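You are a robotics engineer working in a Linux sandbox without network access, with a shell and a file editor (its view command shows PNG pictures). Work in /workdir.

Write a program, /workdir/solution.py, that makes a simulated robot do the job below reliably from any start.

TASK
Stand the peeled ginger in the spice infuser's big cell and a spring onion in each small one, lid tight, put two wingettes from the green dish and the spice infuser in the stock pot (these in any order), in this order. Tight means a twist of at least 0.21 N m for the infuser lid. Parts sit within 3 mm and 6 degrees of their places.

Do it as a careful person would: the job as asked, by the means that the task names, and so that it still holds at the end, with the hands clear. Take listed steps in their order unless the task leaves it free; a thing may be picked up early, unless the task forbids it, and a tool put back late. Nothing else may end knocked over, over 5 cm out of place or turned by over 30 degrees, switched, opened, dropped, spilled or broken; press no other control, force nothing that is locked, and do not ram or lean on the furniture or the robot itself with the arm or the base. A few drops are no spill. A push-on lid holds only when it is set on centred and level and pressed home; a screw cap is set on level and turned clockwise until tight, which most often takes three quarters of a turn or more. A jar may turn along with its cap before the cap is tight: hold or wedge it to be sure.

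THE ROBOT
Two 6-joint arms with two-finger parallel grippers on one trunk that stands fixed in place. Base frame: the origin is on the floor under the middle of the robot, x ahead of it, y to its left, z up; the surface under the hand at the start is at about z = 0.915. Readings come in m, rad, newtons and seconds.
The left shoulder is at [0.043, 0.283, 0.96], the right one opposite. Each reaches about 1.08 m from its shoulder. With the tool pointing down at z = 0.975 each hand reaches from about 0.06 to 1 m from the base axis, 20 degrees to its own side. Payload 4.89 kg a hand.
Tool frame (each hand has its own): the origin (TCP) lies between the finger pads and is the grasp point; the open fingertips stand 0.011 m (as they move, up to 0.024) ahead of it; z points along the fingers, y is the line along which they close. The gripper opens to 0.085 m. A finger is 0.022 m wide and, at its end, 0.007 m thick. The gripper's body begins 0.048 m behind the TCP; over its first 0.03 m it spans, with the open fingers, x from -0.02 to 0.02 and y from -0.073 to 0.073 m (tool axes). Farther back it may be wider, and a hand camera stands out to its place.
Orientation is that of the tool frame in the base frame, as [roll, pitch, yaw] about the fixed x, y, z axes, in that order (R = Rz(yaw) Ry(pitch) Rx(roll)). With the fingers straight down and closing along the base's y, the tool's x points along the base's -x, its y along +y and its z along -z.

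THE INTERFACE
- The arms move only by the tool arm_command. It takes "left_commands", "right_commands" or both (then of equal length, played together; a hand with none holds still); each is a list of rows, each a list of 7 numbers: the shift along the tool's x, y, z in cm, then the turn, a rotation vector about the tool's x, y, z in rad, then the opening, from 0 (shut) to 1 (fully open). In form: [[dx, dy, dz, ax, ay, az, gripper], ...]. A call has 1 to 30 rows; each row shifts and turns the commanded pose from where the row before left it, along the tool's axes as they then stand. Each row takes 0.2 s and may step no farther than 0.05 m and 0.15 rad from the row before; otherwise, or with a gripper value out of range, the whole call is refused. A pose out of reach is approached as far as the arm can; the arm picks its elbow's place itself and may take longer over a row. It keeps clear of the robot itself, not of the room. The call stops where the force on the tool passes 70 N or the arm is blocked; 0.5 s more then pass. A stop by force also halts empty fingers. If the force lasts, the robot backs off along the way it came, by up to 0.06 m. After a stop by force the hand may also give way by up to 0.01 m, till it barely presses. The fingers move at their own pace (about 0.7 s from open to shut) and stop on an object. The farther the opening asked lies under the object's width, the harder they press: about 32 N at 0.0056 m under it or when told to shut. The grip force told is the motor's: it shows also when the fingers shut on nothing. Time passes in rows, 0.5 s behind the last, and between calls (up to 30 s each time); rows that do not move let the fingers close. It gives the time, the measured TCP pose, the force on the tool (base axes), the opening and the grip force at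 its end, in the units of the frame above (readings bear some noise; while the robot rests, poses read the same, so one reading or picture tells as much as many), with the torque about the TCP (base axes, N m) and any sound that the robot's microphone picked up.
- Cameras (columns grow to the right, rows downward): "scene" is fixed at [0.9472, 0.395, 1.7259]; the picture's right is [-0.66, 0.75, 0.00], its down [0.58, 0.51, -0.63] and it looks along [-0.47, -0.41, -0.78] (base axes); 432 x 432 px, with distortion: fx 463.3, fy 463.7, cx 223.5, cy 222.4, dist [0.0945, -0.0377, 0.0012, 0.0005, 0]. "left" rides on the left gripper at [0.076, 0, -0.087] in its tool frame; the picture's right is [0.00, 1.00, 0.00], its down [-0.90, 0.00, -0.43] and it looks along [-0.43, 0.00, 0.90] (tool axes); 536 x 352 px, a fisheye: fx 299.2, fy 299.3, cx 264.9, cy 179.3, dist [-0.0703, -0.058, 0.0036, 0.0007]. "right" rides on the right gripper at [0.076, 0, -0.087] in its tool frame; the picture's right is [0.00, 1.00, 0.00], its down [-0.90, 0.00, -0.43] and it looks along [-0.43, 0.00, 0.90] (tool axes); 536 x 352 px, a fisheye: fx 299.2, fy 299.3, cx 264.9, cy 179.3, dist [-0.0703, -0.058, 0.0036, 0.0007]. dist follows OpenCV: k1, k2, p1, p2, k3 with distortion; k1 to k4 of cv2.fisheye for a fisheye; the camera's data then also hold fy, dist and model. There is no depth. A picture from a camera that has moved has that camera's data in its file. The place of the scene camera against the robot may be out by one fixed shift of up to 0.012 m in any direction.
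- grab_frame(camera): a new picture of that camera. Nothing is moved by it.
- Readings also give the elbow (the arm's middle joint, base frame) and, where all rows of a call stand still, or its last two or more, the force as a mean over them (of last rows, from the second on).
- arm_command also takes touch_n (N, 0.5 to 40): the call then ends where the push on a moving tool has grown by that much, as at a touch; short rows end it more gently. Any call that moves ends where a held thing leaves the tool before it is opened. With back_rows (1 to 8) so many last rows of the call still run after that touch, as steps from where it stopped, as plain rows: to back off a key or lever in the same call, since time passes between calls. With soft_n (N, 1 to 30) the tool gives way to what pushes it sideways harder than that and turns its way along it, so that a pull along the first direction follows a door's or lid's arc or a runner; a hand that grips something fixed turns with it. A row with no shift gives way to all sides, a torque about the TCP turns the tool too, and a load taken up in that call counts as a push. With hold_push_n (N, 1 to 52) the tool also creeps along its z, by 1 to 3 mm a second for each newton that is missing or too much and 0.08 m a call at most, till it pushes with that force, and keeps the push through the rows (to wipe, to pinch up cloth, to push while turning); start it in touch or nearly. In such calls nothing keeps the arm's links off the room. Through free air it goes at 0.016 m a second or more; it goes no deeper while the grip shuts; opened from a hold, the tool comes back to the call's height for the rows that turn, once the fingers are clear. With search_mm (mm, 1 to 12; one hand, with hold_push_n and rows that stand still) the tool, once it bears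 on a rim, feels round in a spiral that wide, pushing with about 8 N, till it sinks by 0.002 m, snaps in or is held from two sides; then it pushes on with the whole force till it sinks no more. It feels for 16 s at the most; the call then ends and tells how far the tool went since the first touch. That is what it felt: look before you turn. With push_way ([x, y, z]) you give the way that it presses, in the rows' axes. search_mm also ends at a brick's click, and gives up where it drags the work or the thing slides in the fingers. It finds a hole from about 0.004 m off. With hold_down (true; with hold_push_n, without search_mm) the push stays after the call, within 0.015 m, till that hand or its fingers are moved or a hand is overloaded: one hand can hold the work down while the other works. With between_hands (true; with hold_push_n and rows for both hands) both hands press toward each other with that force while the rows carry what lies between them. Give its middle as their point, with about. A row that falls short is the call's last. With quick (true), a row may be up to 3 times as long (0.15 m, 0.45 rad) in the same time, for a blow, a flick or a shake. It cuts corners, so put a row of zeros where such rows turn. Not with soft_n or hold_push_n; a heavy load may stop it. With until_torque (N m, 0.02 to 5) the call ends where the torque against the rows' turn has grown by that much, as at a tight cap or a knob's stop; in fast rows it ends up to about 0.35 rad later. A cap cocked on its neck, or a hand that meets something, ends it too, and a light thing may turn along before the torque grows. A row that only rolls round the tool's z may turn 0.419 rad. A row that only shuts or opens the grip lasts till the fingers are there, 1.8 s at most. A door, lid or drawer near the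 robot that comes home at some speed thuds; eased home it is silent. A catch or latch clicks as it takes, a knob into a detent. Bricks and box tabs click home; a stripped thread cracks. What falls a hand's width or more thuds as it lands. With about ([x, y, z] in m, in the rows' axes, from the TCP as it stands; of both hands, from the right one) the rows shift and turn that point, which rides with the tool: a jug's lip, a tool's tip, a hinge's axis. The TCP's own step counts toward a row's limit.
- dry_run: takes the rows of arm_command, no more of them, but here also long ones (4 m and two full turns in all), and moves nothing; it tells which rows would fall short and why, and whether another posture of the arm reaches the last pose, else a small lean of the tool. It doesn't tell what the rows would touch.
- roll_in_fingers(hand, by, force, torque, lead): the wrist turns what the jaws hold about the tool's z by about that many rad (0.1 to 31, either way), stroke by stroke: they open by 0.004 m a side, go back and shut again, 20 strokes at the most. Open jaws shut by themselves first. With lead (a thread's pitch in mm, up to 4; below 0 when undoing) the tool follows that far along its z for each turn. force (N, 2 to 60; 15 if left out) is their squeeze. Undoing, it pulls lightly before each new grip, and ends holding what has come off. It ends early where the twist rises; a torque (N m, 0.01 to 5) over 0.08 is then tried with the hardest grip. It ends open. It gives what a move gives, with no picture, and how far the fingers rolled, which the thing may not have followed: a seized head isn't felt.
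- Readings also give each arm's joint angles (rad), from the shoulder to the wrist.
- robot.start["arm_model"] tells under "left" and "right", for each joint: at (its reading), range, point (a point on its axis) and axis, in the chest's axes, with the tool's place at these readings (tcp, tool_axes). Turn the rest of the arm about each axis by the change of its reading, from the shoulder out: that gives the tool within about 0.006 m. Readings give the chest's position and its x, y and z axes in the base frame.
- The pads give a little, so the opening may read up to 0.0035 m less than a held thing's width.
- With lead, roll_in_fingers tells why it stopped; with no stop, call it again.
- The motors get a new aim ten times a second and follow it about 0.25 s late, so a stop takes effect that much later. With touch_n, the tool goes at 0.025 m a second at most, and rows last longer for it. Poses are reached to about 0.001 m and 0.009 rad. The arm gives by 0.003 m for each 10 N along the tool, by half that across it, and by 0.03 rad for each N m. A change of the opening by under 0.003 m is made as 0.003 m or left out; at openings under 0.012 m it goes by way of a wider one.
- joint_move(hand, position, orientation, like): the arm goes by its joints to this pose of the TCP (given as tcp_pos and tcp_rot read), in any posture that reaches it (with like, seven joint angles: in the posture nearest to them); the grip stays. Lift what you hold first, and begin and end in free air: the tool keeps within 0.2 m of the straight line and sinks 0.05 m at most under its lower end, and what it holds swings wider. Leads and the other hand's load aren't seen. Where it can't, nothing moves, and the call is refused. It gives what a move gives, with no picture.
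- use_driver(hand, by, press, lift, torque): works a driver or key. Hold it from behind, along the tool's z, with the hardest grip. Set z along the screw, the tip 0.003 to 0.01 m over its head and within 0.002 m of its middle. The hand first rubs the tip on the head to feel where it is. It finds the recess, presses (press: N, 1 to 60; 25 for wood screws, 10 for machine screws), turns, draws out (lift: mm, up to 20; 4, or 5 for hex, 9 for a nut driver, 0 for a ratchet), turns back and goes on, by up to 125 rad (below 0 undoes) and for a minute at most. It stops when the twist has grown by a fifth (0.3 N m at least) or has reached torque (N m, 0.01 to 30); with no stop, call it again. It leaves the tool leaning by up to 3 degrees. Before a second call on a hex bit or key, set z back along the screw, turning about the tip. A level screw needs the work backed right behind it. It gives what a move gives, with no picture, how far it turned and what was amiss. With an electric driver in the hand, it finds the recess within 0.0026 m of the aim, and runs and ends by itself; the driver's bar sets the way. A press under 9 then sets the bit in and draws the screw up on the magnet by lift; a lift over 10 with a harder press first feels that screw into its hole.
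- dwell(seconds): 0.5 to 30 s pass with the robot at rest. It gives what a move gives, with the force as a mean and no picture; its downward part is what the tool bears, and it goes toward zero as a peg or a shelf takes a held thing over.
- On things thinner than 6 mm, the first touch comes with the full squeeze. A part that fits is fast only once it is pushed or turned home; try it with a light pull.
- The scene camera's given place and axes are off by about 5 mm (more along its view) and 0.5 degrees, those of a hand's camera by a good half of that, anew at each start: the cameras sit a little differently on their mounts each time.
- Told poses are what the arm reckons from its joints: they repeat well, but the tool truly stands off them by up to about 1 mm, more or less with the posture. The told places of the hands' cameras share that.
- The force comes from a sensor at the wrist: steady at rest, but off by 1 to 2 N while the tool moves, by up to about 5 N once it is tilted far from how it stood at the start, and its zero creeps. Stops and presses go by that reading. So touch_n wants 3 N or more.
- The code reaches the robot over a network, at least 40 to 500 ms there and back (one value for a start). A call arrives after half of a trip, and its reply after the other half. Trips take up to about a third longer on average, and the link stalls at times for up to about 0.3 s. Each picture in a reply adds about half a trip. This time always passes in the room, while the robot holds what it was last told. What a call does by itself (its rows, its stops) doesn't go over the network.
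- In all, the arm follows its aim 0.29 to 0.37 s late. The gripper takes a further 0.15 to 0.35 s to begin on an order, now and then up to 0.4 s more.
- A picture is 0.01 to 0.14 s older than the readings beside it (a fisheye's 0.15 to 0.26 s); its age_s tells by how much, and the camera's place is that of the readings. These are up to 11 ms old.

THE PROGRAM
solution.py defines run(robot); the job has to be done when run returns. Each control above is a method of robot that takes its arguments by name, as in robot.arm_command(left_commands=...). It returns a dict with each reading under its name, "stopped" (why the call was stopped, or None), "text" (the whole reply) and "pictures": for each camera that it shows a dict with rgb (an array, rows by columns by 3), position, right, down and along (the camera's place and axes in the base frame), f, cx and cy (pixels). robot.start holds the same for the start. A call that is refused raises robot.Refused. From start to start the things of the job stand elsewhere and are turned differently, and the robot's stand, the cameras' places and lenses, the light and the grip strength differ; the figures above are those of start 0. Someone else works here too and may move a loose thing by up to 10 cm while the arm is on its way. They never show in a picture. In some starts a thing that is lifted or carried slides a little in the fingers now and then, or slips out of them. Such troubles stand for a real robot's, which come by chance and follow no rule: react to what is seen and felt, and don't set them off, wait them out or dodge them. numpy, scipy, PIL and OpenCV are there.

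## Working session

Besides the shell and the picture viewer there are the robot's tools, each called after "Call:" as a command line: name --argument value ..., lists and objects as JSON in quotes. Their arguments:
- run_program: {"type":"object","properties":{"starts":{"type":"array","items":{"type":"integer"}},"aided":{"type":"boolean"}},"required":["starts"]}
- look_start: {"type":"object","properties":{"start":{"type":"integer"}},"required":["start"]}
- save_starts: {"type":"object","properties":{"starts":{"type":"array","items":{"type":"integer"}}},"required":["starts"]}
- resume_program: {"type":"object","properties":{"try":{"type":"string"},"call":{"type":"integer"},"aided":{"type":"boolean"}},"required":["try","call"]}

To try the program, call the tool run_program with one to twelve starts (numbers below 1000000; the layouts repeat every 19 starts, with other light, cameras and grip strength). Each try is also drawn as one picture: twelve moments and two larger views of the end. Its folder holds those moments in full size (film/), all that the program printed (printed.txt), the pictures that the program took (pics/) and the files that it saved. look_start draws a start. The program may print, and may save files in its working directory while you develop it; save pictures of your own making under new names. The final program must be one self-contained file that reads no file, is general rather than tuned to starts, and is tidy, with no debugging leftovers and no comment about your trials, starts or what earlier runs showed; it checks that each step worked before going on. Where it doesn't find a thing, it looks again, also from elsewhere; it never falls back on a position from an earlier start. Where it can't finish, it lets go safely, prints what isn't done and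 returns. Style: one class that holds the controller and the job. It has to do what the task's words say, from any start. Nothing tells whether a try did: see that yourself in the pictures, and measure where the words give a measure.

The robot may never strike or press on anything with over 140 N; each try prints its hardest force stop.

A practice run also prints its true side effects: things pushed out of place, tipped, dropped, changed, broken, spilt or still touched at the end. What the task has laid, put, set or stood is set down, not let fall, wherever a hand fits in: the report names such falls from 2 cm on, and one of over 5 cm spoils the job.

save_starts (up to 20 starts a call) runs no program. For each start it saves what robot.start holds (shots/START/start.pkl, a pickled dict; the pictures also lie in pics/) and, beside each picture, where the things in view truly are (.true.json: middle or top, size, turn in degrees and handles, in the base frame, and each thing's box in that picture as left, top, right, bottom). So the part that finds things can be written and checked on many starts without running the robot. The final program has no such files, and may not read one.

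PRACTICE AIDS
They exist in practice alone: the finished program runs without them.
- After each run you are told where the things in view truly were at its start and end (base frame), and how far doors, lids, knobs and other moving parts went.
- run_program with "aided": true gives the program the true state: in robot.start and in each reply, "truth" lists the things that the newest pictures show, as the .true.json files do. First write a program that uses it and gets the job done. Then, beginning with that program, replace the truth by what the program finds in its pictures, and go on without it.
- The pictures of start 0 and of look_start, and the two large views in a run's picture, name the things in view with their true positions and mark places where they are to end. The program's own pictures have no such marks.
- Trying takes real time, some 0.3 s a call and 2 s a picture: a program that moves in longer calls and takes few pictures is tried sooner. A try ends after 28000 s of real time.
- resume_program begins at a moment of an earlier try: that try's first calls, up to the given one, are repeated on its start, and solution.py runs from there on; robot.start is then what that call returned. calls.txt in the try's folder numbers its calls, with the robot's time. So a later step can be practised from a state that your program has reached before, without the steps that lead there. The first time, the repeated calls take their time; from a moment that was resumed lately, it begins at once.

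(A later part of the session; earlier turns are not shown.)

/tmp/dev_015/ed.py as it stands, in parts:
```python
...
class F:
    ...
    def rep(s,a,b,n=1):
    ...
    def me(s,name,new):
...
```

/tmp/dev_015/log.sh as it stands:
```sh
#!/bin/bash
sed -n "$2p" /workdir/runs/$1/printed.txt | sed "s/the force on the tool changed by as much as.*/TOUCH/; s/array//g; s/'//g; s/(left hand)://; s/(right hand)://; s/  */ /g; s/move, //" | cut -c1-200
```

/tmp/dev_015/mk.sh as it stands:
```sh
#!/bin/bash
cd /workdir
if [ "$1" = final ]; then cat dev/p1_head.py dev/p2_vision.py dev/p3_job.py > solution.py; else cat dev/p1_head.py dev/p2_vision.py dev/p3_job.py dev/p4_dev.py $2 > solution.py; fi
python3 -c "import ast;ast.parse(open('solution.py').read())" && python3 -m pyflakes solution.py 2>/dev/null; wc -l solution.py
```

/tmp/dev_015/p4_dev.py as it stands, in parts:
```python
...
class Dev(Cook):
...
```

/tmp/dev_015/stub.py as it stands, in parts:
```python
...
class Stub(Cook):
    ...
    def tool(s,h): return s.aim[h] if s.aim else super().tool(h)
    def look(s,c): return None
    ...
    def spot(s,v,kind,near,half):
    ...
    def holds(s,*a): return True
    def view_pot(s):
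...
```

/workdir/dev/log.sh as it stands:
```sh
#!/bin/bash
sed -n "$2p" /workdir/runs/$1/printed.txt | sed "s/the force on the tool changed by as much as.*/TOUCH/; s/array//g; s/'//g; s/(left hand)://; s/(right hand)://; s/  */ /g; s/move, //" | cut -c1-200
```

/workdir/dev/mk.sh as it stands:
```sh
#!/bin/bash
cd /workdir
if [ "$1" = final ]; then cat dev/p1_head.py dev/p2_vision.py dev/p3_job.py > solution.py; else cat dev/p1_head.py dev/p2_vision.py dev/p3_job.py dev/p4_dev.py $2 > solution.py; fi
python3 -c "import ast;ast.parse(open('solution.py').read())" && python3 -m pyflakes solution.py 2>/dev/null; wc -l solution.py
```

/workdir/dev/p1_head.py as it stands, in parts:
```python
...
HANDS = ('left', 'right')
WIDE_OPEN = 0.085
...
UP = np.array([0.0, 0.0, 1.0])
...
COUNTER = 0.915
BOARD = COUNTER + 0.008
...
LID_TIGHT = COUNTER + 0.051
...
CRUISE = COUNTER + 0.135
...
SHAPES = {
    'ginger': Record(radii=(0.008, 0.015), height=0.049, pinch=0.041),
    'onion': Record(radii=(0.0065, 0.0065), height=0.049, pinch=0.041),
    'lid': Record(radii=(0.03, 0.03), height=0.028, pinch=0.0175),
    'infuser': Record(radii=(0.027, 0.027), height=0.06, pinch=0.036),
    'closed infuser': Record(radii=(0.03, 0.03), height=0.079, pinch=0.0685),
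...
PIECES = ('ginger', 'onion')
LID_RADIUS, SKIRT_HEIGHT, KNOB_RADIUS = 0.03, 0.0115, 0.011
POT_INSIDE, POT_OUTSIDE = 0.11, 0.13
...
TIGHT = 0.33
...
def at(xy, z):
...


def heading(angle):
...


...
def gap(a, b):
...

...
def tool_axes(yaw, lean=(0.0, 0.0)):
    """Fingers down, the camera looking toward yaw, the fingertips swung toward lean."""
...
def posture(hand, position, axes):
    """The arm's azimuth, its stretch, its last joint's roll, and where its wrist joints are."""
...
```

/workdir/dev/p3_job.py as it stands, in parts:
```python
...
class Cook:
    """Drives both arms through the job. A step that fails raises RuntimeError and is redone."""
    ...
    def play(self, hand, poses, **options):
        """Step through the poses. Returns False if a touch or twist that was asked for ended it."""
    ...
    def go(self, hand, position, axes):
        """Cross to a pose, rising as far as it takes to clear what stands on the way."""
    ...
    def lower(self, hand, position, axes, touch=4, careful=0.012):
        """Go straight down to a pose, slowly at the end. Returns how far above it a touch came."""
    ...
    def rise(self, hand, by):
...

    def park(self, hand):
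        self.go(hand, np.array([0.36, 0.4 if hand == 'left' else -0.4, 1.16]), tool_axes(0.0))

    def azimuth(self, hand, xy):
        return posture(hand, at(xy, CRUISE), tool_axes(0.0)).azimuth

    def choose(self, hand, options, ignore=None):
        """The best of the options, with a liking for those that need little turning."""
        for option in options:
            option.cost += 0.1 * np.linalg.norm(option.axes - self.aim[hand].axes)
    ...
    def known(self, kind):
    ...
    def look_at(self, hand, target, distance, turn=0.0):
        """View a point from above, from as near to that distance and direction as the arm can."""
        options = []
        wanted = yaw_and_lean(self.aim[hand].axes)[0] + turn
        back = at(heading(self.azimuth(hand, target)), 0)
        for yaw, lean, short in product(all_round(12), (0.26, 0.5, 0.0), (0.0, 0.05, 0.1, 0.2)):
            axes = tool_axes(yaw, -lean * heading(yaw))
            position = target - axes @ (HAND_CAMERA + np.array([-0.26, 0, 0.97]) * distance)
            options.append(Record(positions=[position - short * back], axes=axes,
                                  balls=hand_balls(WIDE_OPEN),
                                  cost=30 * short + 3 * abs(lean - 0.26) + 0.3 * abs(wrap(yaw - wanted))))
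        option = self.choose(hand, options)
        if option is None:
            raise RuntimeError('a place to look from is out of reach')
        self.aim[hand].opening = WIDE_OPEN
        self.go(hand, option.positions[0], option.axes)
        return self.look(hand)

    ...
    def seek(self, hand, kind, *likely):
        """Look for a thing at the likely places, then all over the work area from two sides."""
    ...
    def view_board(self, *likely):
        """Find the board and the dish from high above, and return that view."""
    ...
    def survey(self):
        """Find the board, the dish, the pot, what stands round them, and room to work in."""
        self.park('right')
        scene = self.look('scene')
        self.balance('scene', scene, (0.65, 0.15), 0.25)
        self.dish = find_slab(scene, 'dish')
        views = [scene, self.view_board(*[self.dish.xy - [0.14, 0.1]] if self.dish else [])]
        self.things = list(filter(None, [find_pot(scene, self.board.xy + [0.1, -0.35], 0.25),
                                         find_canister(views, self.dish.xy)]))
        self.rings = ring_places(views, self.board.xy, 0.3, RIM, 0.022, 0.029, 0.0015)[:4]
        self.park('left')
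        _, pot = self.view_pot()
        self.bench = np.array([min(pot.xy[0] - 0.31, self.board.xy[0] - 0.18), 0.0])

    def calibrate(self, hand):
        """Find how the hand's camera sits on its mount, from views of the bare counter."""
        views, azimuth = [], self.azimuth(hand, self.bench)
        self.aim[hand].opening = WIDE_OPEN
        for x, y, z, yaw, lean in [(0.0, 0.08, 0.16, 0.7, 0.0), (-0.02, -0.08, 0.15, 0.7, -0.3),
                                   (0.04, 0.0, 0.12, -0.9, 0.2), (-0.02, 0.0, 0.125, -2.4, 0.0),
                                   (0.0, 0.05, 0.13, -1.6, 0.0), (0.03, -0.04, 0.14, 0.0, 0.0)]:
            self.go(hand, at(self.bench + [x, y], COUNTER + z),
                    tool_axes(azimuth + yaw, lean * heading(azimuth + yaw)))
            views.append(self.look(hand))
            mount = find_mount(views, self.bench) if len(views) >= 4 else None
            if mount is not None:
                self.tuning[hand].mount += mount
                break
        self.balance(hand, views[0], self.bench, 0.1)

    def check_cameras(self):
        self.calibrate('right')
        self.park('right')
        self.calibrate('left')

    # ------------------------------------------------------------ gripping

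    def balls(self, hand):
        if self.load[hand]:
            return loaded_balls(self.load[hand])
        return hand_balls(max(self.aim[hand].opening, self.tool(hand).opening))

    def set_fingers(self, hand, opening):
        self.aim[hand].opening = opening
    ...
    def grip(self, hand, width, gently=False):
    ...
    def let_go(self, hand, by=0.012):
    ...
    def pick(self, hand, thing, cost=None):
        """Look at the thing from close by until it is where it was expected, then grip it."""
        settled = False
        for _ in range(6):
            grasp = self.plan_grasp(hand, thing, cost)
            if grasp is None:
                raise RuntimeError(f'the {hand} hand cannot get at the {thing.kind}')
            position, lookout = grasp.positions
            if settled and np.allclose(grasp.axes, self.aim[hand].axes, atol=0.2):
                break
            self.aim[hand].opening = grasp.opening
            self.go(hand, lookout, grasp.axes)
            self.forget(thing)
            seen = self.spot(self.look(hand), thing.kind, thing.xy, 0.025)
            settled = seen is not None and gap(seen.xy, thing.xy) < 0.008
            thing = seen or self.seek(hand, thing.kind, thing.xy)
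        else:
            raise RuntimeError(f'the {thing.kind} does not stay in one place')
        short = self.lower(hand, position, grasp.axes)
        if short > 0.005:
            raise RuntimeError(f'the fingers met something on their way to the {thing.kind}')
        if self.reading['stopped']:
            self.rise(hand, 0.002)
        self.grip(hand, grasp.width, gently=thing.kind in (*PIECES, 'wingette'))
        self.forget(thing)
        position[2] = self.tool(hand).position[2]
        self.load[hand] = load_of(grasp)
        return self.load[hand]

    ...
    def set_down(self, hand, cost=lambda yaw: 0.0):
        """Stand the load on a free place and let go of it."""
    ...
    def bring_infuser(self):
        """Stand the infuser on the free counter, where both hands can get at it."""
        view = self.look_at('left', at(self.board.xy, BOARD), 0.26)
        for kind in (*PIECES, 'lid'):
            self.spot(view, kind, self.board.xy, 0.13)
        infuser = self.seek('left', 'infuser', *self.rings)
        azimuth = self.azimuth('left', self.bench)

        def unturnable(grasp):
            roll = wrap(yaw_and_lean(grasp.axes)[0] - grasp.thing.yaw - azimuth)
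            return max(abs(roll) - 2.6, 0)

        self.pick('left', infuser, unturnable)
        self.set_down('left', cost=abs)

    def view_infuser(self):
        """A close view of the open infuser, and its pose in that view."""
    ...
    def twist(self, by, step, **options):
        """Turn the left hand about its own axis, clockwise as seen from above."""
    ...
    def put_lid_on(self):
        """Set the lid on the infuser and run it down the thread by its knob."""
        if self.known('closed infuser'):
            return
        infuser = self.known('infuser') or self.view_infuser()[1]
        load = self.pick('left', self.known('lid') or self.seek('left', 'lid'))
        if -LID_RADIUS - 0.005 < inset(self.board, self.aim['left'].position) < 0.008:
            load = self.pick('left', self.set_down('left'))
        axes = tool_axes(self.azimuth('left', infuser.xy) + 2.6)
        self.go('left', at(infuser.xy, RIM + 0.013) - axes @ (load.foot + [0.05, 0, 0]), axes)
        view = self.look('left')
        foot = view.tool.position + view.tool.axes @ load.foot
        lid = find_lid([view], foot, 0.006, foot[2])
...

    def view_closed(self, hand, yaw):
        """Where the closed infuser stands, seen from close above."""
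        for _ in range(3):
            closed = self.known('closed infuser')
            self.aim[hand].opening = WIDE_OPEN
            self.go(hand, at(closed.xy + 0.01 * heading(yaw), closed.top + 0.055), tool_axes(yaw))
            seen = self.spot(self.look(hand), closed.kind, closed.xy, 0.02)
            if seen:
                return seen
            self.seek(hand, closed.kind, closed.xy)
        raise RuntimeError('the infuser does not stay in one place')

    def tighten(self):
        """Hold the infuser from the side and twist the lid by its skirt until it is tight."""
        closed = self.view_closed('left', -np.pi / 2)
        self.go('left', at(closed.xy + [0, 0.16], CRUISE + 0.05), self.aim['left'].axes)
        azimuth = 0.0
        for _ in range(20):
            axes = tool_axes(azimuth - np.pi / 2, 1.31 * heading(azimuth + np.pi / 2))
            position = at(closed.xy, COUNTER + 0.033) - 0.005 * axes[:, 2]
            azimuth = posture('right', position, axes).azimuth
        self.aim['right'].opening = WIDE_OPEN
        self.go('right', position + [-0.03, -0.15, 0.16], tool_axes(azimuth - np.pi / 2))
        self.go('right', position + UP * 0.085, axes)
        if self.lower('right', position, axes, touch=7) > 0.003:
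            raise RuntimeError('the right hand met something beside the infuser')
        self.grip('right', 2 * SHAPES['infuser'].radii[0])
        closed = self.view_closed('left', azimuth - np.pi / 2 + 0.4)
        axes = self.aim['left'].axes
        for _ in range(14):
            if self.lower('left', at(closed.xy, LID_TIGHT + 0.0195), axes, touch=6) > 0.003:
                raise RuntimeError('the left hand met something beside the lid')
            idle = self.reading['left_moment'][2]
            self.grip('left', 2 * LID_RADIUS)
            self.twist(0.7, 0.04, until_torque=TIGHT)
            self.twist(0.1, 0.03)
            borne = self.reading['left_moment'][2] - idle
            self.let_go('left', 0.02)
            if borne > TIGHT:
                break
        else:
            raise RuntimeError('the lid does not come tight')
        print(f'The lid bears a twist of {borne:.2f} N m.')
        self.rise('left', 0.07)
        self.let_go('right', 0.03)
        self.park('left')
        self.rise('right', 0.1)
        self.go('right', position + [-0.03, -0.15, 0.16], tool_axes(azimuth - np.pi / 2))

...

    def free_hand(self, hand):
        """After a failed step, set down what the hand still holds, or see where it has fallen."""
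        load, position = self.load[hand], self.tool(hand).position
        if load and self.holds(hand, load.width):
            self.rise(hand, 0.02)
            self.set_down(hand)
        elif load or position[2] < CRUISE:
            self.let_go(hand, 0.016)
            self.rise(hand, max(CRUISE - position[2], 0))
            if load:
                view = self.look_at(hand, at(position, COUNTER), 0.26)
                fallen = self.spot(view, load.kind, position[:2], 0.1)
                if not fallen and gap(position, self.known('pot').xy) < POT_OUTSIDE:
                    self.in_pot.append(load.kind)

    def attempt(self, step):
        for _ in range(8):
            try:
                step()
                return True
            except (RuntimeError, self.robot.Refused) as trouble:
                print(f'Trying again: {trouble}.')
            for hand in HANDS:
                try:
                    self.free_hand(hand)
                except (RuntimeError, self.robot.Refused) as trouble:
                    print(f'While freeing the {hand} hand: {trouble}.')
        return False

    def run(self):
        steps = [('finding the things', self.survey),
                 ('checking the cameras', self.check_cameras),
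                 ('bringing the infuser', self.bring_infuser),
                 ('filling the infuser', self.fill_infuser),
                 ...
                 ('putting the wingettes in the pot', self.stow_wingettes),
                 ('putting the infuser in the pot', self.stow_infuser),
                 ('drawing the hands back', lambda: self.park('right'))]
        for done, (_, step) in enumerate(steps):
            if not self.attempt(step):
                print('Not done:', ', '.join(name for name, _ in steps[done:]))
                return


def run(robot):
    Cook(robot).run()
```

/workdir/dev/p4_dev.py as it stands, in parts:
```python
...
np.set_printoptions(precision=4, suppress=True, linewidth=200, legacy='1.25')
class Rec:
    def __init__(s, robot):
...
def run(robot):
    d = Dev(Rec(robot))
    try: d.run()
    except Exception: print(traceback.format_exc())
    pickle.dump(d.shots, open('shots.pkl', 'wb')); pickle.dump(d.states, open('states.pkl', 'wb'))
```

```bash
cd /workdir; cat > /tmp/e.py <<'E'
exec(open('dev/ed.py').read())
with F(3) as f:
    f.me('park','''
    def park(self, hand):
        home = np.array([0.36, 0.4 if hand == 'left' else -0.4, 1.16])
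        if np.linalg.norm(self.aim[hand].position - home) > 0.01:
            self.go(hand, home, tool_axes(0.0))

    def make_room_for(self, hand):
        self.park('right' if hand == 'left' else 'left')
''')
    f.rep("""        self.aim[hand].opening = WIDE_OPEN
        self.go(hand, option.positions[0], option.axes)
        return self.look(hand)""","""        self.make_room_for(hand)
        self.aim[hand].opening = WIDE_OPEN
        self.go(hand, option.positions[0], option.axes)
        return self.look(hand)""")
    f.rep("        self.park('left')\n        _, pot = self.view_pot()","        _, pot = self.view_pot()")
    f.rep("""        views, azimuth = [], self.azimuth(hand, self.bench)
""","""        self.make_room_for(hand)
        views, azimuth = [], self.azimuth(hand, self.bench)
""")
    f.me('check_cameras','''
    def check_cameras(self):
        self.calibrate('right')
        self.calibrate('left')

    def take_stock(self):
        """See anew where the small things on and round the board are."""
        view = self.look_at('left', at(self.board.xy, BOARD), 0.26)
        for kind in (*PIECES, 'lid'):
            self.things = [thing for thing in self.things
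                           if thing.kind != kind or gap(thing.xy, self.board.xy) > 0.13]
            self.spot(view, kind, self.board.xy, 0.13)
''')
    f.rep("""        view = self.look_at('left', at(self.board.xy, BOARD), 0.26)
        for kind in (*PIECES, 'lid'):
            self.spot(view, kind, self.board.xy, 0.13)
        infuser =""","""        self.take_stock()
        infuser =""")
    f.rep("""        settled = False
""","""        self.make_room_for(hand)
        settled = False
""")
    f.rep("infuser = self.known('infuser') or self.view_infuser()[1]","_, infuser = self.view_infuser()")
    f.me('view_closed','''
    def view_closed(self, closed, yaw):
        """Where the closed infuser stands, seen from close above; None if it has gone."""
        self.aim['left'].opening = WIDE_OPEN
        self.go('left', at(closed.xy + 0.01 * heading(yaw), closed.top + 0.055), tool_axes(yaw))
        return self.spot(self.look('left'), closed.kind, closed.xy, 0.02)

    def twist_home(self, closed, yaw):
        """Turn the lid by its skirt, stroke by stroke, until it bears the twist."""
        closed = self.view_closed(closed, yaw)
        if closed is None:
            raise RuntimeError('the lid is not where it should be')
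        axes = self.aim['left'].axes
        for _ in range(14):
            if self.lower('left', at(closed.xy, LID_TIGHT + 0.0195), axes, touch=6) > 0.003:
                raise RuntimeError('the left hand met something beside the lid')
            idle = self.reading['left_moment'][2]
            self.grip('left', 2 * LID_RADIUS)
            self.twist(0.7, 0.04, until_torque=TIGHT)
            self.twist(0.1, 0.03)
            borne = self.reading['left_moment'][2] - idle
            if borne > TIGHT:
                return print(f'The lid bears a twist of {borne:.2f} N m.')
            self.let_go('left', 0.02)
        raise RuntimeError('the lid does not come tight')
''')
    f.me('tighten','''
    def tighten(self):
        """Hold the infuser from the side with the right hand while the left twists the lid."""
        closed = self.known('closed infuser')
        closed = (self.view_closed(closed, -np.pi / 2)
                  or self.view_closed(self.seek('left', closed.kind, closed.xy), -np.pi / 2))
        if closed is None:
            raise RuntimeError('the infuser does not stay in one place')
        if gap(closed.xy, self.bench) > 0.045:
            self.pick('left', closed)
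            closed = self.set_down('left')
        self.go('left', at(closed.xy + [0, 0.16], CRUISE + 0.05), tool_axes(-np.pi / 2))
        azimuth = 0.0
        for _ in range(20):
            axes = tool_axes(azimuth - np.pi / 2, 1.31 * heading(azimuth + np.pi / 2))
            position = at(closed.xy, COUNTER + 0.033) - 0.005 * axes[:, 2]
            azimuth = posture('right', position, axes).azimuth
        upright = position + [-0.03, -0.15, 0.16], tool_axes(azimuth - np.pi / 2)
        self.aim['right'].opening = WIDE_OPEN
        self.go('right', *upright)
        try:
            self.go('right', position + UP * 0.085, axes)
            if self.lower('right', position, axes, touch=7) > 0.003:
                raise RuntimeError('the right hand met something beside the infuser')
            self.grip('right', 2 * SHAPES['infuser'].radii[0])
            self.twist_home(closed, azimuth - np.pi / 2 + 0.4)
        finally:
            self.let_go('left', 0.02)
            self.rise('left', 0.07)
            self.let_go('right', WIDE_OPEN)
            self.park('left')
            self.rise('right', 0.1)
            self.go('right', *upright)
''')
    f.me('free_hand','''
    def free_hands(self):
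        """Set down what is still held, or see where it has fallen, and draw both hands back."""
        for hand in HANDS:
            load, position = self.load[hand], self.tool(hand).position
            if load and self.holds(hand, load.width):
                self.rise(hand, 0.02)
                self.set_down(hand)
            elif load or position[2] < CRUISE:
                self.let_go(hand, 0.016)
                self.rise(hand, max(CRUISE - position[2], 0))
                if load:
                    self.trace(hand, load.kind, position[:2])
            self.park(hand)

    def trace(self, hand, kind, xy):
        """Look for what slipped out of the fingers there; if it fell in the pot, it stays."""
        view = self.look_at(hand, at(xy, COUNTER), 0.26)
        if not self.spot(view, kind, xy, 0.1) and gap(xy, self.known('pot').xy) < POT_OUTSIDE:
            self.in_pot.append(kind)
''')
    f.me('attempt','''
    def attempt(self, step):
        """Do a step, after a failure with free hands and a fresh look. Tells if it worked."""
        for failures in range(8):
            try:
                if failures:
                    self.free_hands()
                if failures in (3, 6) and self.bench is not None:
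                    self.view_board(self.board.xy)
                    self.take_stock()
                step()
                return True
            except (RuntimeError, ValueError, self.robot.Refused) as trouble:
                print(f'Trouble: {trouble}.')
        return False
''')
    f.rep("""                 ('putting the infuser in the pot', self.stow_infuser),
                 ('drawing the hands back', lambda: self.park('right'))]
        for done, (_, step) in enumerate(steps):
            if not self.attempt(step):
                print('Not done:', ', '.join(name for name, _ in steps[done:]))
                return
""","""                 ('putting the infuser in the pot', self.stow_infuser)]
        while steps and self.attempt(steps[0][1]):
            del steps[0]
        self.attempt(self.free_hands)
        print('Not done: ' + ', '.join(name for name, _ in steps) if steps else 'Done.')
""")
with F(4) as f:
    f.rep("class Rec:","""import builtins
LOG = open('log.txt', 'w')
def print(*a):
    builtins.print(*a, file=LOG, flush=True)
    if str(a[0]).startswith(('Trouble', 'Not done', 'Done', 'Traceback', 'EXP')): builtins.print(' '.join(map(str, a))[-300:])
class Rec:""")
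    f.rep("    try: d.run()\n","    try:\n        EXPS.get(round(robot.start['pictures']['scene']['position'][0], 4), Dev.run)(d)\n        d.look('scene')\n")
    f.rep("def run(robot):\n    d =","EXPS = {}\ndef run(robot):\n    d =")
E
python3 /tmp/e.py; sed -i 's/printed.txt/log.txt/' dev/log.sh
python3 - <<'E'
import pickle
print({n:round(pickle.load(open(f'/workdir/shots/{n}/start.pkl','rb'))['pictures']['scene']['position'][0],4) for n in (3,4,5,8)})
E
cat dev/stub.py | head -70; cat dev/allstub.sh
```

```text
{3: np.float64(0.9265), 4: np.float64(0.8864), 5: np.float64(0.9488), 8: np.float64(1.1174)}
import sys,json,time,pickle,inspect
exec(open('/workdir/dev/p1_head.py').read()+open('/workdir/dev/p2_vision.py').read()+open('/workdir/dev/p3_job.py').read())
np.set_printoptions(precision=3,suppress=True,linewidth=200,legacy='1.25')
S=pickle.load(open('/workdir/runs/013_start2/shots.pkl','rb'))
p=[p for p in S if 'view_pot' in p['tag']][0]
pv=make_view(p['pic'],Record(mount=p['mount'],cast=p['cast']),Record(**p['tool'])); ppot=find_pot(pv,(0.68,-0.267),0.05); HEAP=heap_in_pot(pv,ppot)
def heap_in_pot(view,pot): return lambda xy: HEAP(xy[...,:2]-pot.xy+ppot.xy)

def layout(i):
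    T=[t for j in (i,i+19) for c in ('scene','left','right') for t in json.load(open(f'/workdir/shots/{j}/pics/000_{c}.true.json'))['things'] if 'centre' in t]
    L={}
    for t in T:
        l=L.setdefault(t['name'],[])
        if all(gap(t['centre'],u['centre'])>0.01 for u in l): l.append(t)
    return L
def slab(xy,a,b): return Record(xy=np.array(xy[:2]),corners=np.float32(np.array(xy[:2])+np.array([[a,b],[-a,b],[-a,-b],[a,-b]])/2))
class Stub(Cook):
    def __init__(s,i):
        st=pickle.load(open(f'/workdir/shots/{i}/start.pkl','rb')); s.aim=None; super().__init__(Record(start=st,Refused=KeyError))
        L=layout(i); W=np.mean([t['centre'] for t in L['wingette']],0)[:2]
        pot=np.array(L['stock pot'][0]['centre'][:2]) if 'stock pot' in L else np.round((W-[0.03,0.433]-[0.68,-0.217])/0.05)*0.05+[0.68,-0.217]
        s.dish=slab(W,0.135,0.125); s.board=slab(L['small white board'][0]['centre'] if 'small white board' in L else W-[0.15,0.043],0.13,0.18)
        s.things=[Record(kind='pot',xy=pot,spine=np.zeros(2),radius=0.13,top=POT_RIM),Record(kind='canister',xy=pot+[0.109,0.294],spine=np.zeros(2),radius=0.048,top=CANISTER_TOP)]
        for n,k in (('spice infuser','infuser'),('peeled ginger piece','ginger'),('spring onion piece','onion'),('infuser lid','lid'),('wingette','wingette')):
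            for t in L[n]: s.note(make_thing(k,at(t['centre'],s.ground(t['centre'])),turned(UP*np.radians(t['yaw']))))
        s.bench=np.array([min(pot[0]-0.31,s.board.xy[0]-0.18),0.0]); s.rings=[]; s.last=None
    def tool(s,h): return s.aim[h] if s.aim else super().tool(h)
    def look(s,c): return None
    def balance(s,*a): pass
    def forget(s,t): s.last=t; super().forget(t)
    def spot(s,v,kind,near,half):
        if s.last is not None and s.last.kind==kind and gap(s.last.xy,near)<1e-6: return s.note(s.last)
        return s.known(kind)
    def holds(s,*a): return True
    def view_pot(s):
        s.look_at('right', at(s.known('pot').xy, POT_FLOOR), 0.41); return None,s.known('pot')
    def play(s,h,poses,**o):
        fs=[f.function for f in inspect.stack()[2:5]]
        st=[posture(h,*p) for p in poses]; m=max(a.stretch for a in st); r=max(abs(a.roll) for a in st)
        th=[t for t in s.things if not(fs[:2]==['lower','pick'] and t is s.last)]
        c=np.min([clearances(h,s.balls(h),*p,th) for p in poses],0)
        if m>0.808 or r>3.0 or min(a.stretch for a in st)<0.2: print('    REACH',h,fs,round(m,3),round(r,2))
        if c.min()<0.001 and 'grip' not in fs: print('    CLEAR',h,fs,th[c.argmin()-1].kind,round(c.min(),4))
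        s.aim[h].position,s.aim[h].axes=poses[-1]; return True
    def choose(s,h,options,ignore=None):
        t=time.time(); o=super().choose(h,options,ignore); f=inspect.stack()[1].function
        if o is None or (f!='look_at' and (o.cost>1 or 'stow' in f)):
            y,l=yaw_and_lean(o.axes) if o else (0,0)
            print('  ',f,h,ignore and ignore.kind,o and (o.positions[0][:2]-(s.known('pot').xy if 'stow' in f or 'pot' in f else 0),round(y,2),l,'cost',round(o.cost,2)),f'{time.time()-t:.1f}s')
        return o
if __name__=='__main__':
  for i in map(int,sys.argv[1:]):
    s=Stub(i); print(i,s.known('pot').xy)
    try:
        s.bring_infuser()
        for k in ('ginger','onion','onion','onion','lid'):
            s.pick('left',s.known(k)); s.go('left',at(s.bench,1.047),tool_axes(0)); s.load['left']=None
        inf=s.known('infuser'); s.forget(inf); s.note(make_thing('closed infuser',inf.foot,np.eye(3)))
        s.stow_infuser(); s.stow_wingette(); s.stow_wingette()
    except RuntimeError as e: print('  FAIL',e)
cd /workdir; (python3 dev/stub.py 0 1 2 3 4 5 6 7 8 > /tmp/s1 2>&1 & python3 dev/stub.py 9 10 11 12 13 14 15 16 17 18 >/tmp/s2 2>&1; wait; cat /tmp/s1 /tmp/s2 | sed 's/array//g' | grep -v "set_down left None (" | grep -v "closed infuser (\|stow_infuser r" | uniq -w 60 | grep -E "${1:-.}" | head -70)
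```

```bash
cd /workdir; sed -i 's/s.stow_infuser(); s.stow_wingette(); s.stow_wingette()/s.stow_wingettes(); s.stow_infuser(); s.free_hands()/; s/    def holds(s,\*a): return True/    def holds(s,*a): return True\n    def grip(s,h,w,**k): s.aim[h].opening=w/' dev/stub.py; bash dev/allstub.sh | cut -c1-120 | sed 's/put_in_pot right None//' | paste -sd' ' | sed 's/  */ /g; s/ \([0-9]* \[0\.[6-9]\)/\n\1/g'
```

```text
0 [ 0.68 -0.217] Traceback (most recent call last): File "/workdir/dev/stub.py", line 58, in <module> s.pick('left',s.known(k)); s.go('left',at(s.bench,1.047),tool_axes(0)); s.load['left']=None ~~~~~~^^^^^^^^^^^^^^^^^^^ File "<string>", line 1074, in pick File "<string>", line 1064, in plan_grasp File "<string>", line 263, in grasps AttributeError: 'NoneType' object has no attribute 'tilt' 9 [ 0.88 -0.217] Traceback (most recent call last): File "/workdir/dev/stub.py", line 58, in <module> s.pick('left',s.known(k)); s.go('left',at(s.bench,1.047),tool_axes(0)); s.load['left']=None ~~~~~~^^^^^^^^^^^^^^^^^^^ File "<string>", line 1074, in pick File "<string>", line 1064, in plan_grasp File "<string>", line 263, in grasps AttributeError: 'NoneType' object has no attribute 'tilt'
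```

```bash
cd /workdir; sed -i 's/    def holds(s,\*a): return True/    def holds(s,*a): return True\n    def take_stock(s): pass/' dev/stub.py; sed -i 's/head -70/head -120/' dev/allstub.sh; bash dev/allstub.sh | cut -c1-120 | sed 's/put_in_pot right None//' | paste -sd' ' | sed "s/  */ /g; s/ \([0-9]* \[ *0\.[6-9]\)/\n\1/g; s/'cost', //g; s/[(),]//g; s/0\././g"
```

```text
0 [ .68 -.217] [-.003 .008] 1.75 [ .  -.18] 3.58 .0s [-.067 .014] 2.88 [-.193 .052] 6.97 .0s
1 [ .73 -.317] [-.003 .008] 1.75 [ .  -.18] 3.58 .0s [-.067 .014] -.26 [-.193 .052] 7.02 .0s
2 [ .68 -.267] [-.003 .008] 1.75 [ .  -.18] 3.58 .0s [-.067 .014] 2.88 [-.193 .052] 6.97 .0s
3 [ .68 -.167] [-.003 .008] 1.75 [ .  -.18] 3.58 .0s [-.067 .014] 2.88 [-.193 .052] 6.97 .0s
4 [ .68 -.267] [-.003 .008] 1.75 [ .  -.18] 3.58 .0s [-.067 .014] 2.88 [-.193 .052] 6.97 .0s
5 [ .721 -.254] [-.003 .008] 1.75 [ .  -.18] 3.58 .0s [-.067 .014] 2.88 [-.193 .052] 6.97 .0s
6 [ .83 -.217] [-.003 .008] 1.75 [ .  -.18] 3.58 .0s [.045 .057] -2.36 [.141 .141] 7.33 .0s
7 [ .78 -.167] [-.003 .008] 1.75 [ .  -.18] 3.58 .0s [-.067 .017] 2.88 [-.193 .052] 6.6 .0s
8 [ .78 -.267] [-.003 .008] 1.75 [ .  -.18] 3.58 .0s [-.067 .014] 2.88 [-.193 .052] 6.83 .0s
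9 [ .88 -.217] [-.003 .008] 1.75 [ .  -.18] 3.98 .0s plan_grasp left wingette [.939 .22 ] -1.5 [ .127 -.091] 1.13 .0s [-.003 .008] 1.75 [ .  -.18] 3.98 .0s [.043 .055] -2.36 [.212 .212] 7.81 .0s
10 [ .73 -.167] [-.003 .008] 1.75 [ .  -.18] 3.58 .0s [-.067 .014] 2.88 [-.193 .052] 6.83 .0s
11 [ .88 -.117] plan_grasp right wingette [.734 .229] .79 [.283 .283] 2.52 .0s [-.003 -.007] -1.75 [.  .18] 4.77 .0s plan_grasp right wingette [.734 .229] .79 [.283 .283] 2.52 .0s [-.003 -.007] -1.75 [.  .18] 4.77 .0s [.041 .053] -2.36 [.283 .283] 8.34 .0s
12 [ .88 -.217] [-.003 .008] 1.75 [ .  -.18] 3.98 .0s plan_grasp left wingette [.944 .215] -1.52 [ .165 -.091] 1.33 .0s [-.003 .008] 1.75 [ .  -.18] 3.98 .0s [.043 .055] -2.36 [.212 .212] 7.81 .0s
13 [ .83 -.267] plan_grasp left infuser [ .829 -.042] -.05 [ .3  -.016] 1.88 .1s [-.003 .008] 1.75 [ .  -.18] 3.62 .0s [-.07  .017] 2.88 [-.097 .026] 6.01 .0s
14 [ .78 -.267] [-.003 .008] 1.75 [ .  -.18] 3.58 .0s [-.067 .014] 2.88 [-.193 .052] 6.83 .0s
15 [ .68 -.217] [-.003 .008] 1.75 [ .  -.18] 3.58 .0s [-.067 .014] 2.88 [-.193 .052] 6.97 .0s
16 [ .88 -.267] [-.003 .008] 1.75 [ .  -.18] 3.62 .0s plan_grasp left wingette [.939 .17 ] 1.64 [ .127 -.091] 1.14 .0s REACH left ['lower' 'pick' 'stow_wingettes'] .81 1.76 [-.003 .008] 1.75 [ .  -.18] 3.62 .0s [.047 .051] -2.09 [.15 .26] 7.67 .0s
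17 [ .78 -.167] [-.003 .008] 1.75 [ .  -.18] 3.58 .0s [-.067 .017] 2.88 [-.193 .052] 6.6 .0s
18 [ .78 -.167] [-.003 .008] 1.75 [ .  -.18] 3.58 .0s [-.067 .017] 2.88 [-.193 .052] 6.6 .0s
```

```bash
cd /workdir; cat > dev/x1.py <<'E'
def exp_dent(d):
    d.survey(); d.check_cameras()
    g = Cook.grip
    Dev.grip = lambda s, h, w, gently=False: g(s, h, w)
    d.attempt(d.stow_wingettes)
    _, pot = d.view_pot()
    az = d.azimuth('right', pot.xy)
    d.aim['right'].opening = 0.02
    P = lambda a, r, z: (at(pot.xy + r * heading(az + a), z), tool_axes(az + a))
    d.go('right', *P(-2.4, 0.05, 1.16))
    d.lower('right', *P(-2.4, 0.05, 0.962))
    z = d.aim['right'].position[2]
    d.play('right', [P(a, 0.05, max(0.962, z - 0.02 * (a + 2.4))) for a in np.arange(-2.4, 0.0, 0.06)])
    d.rise('right', 0.2); d.view_pot()
EXPS[0.9265] = exp_dent
E
dev/mk.sh dev dev/x1.py
```

```text
1509 solution.py
```

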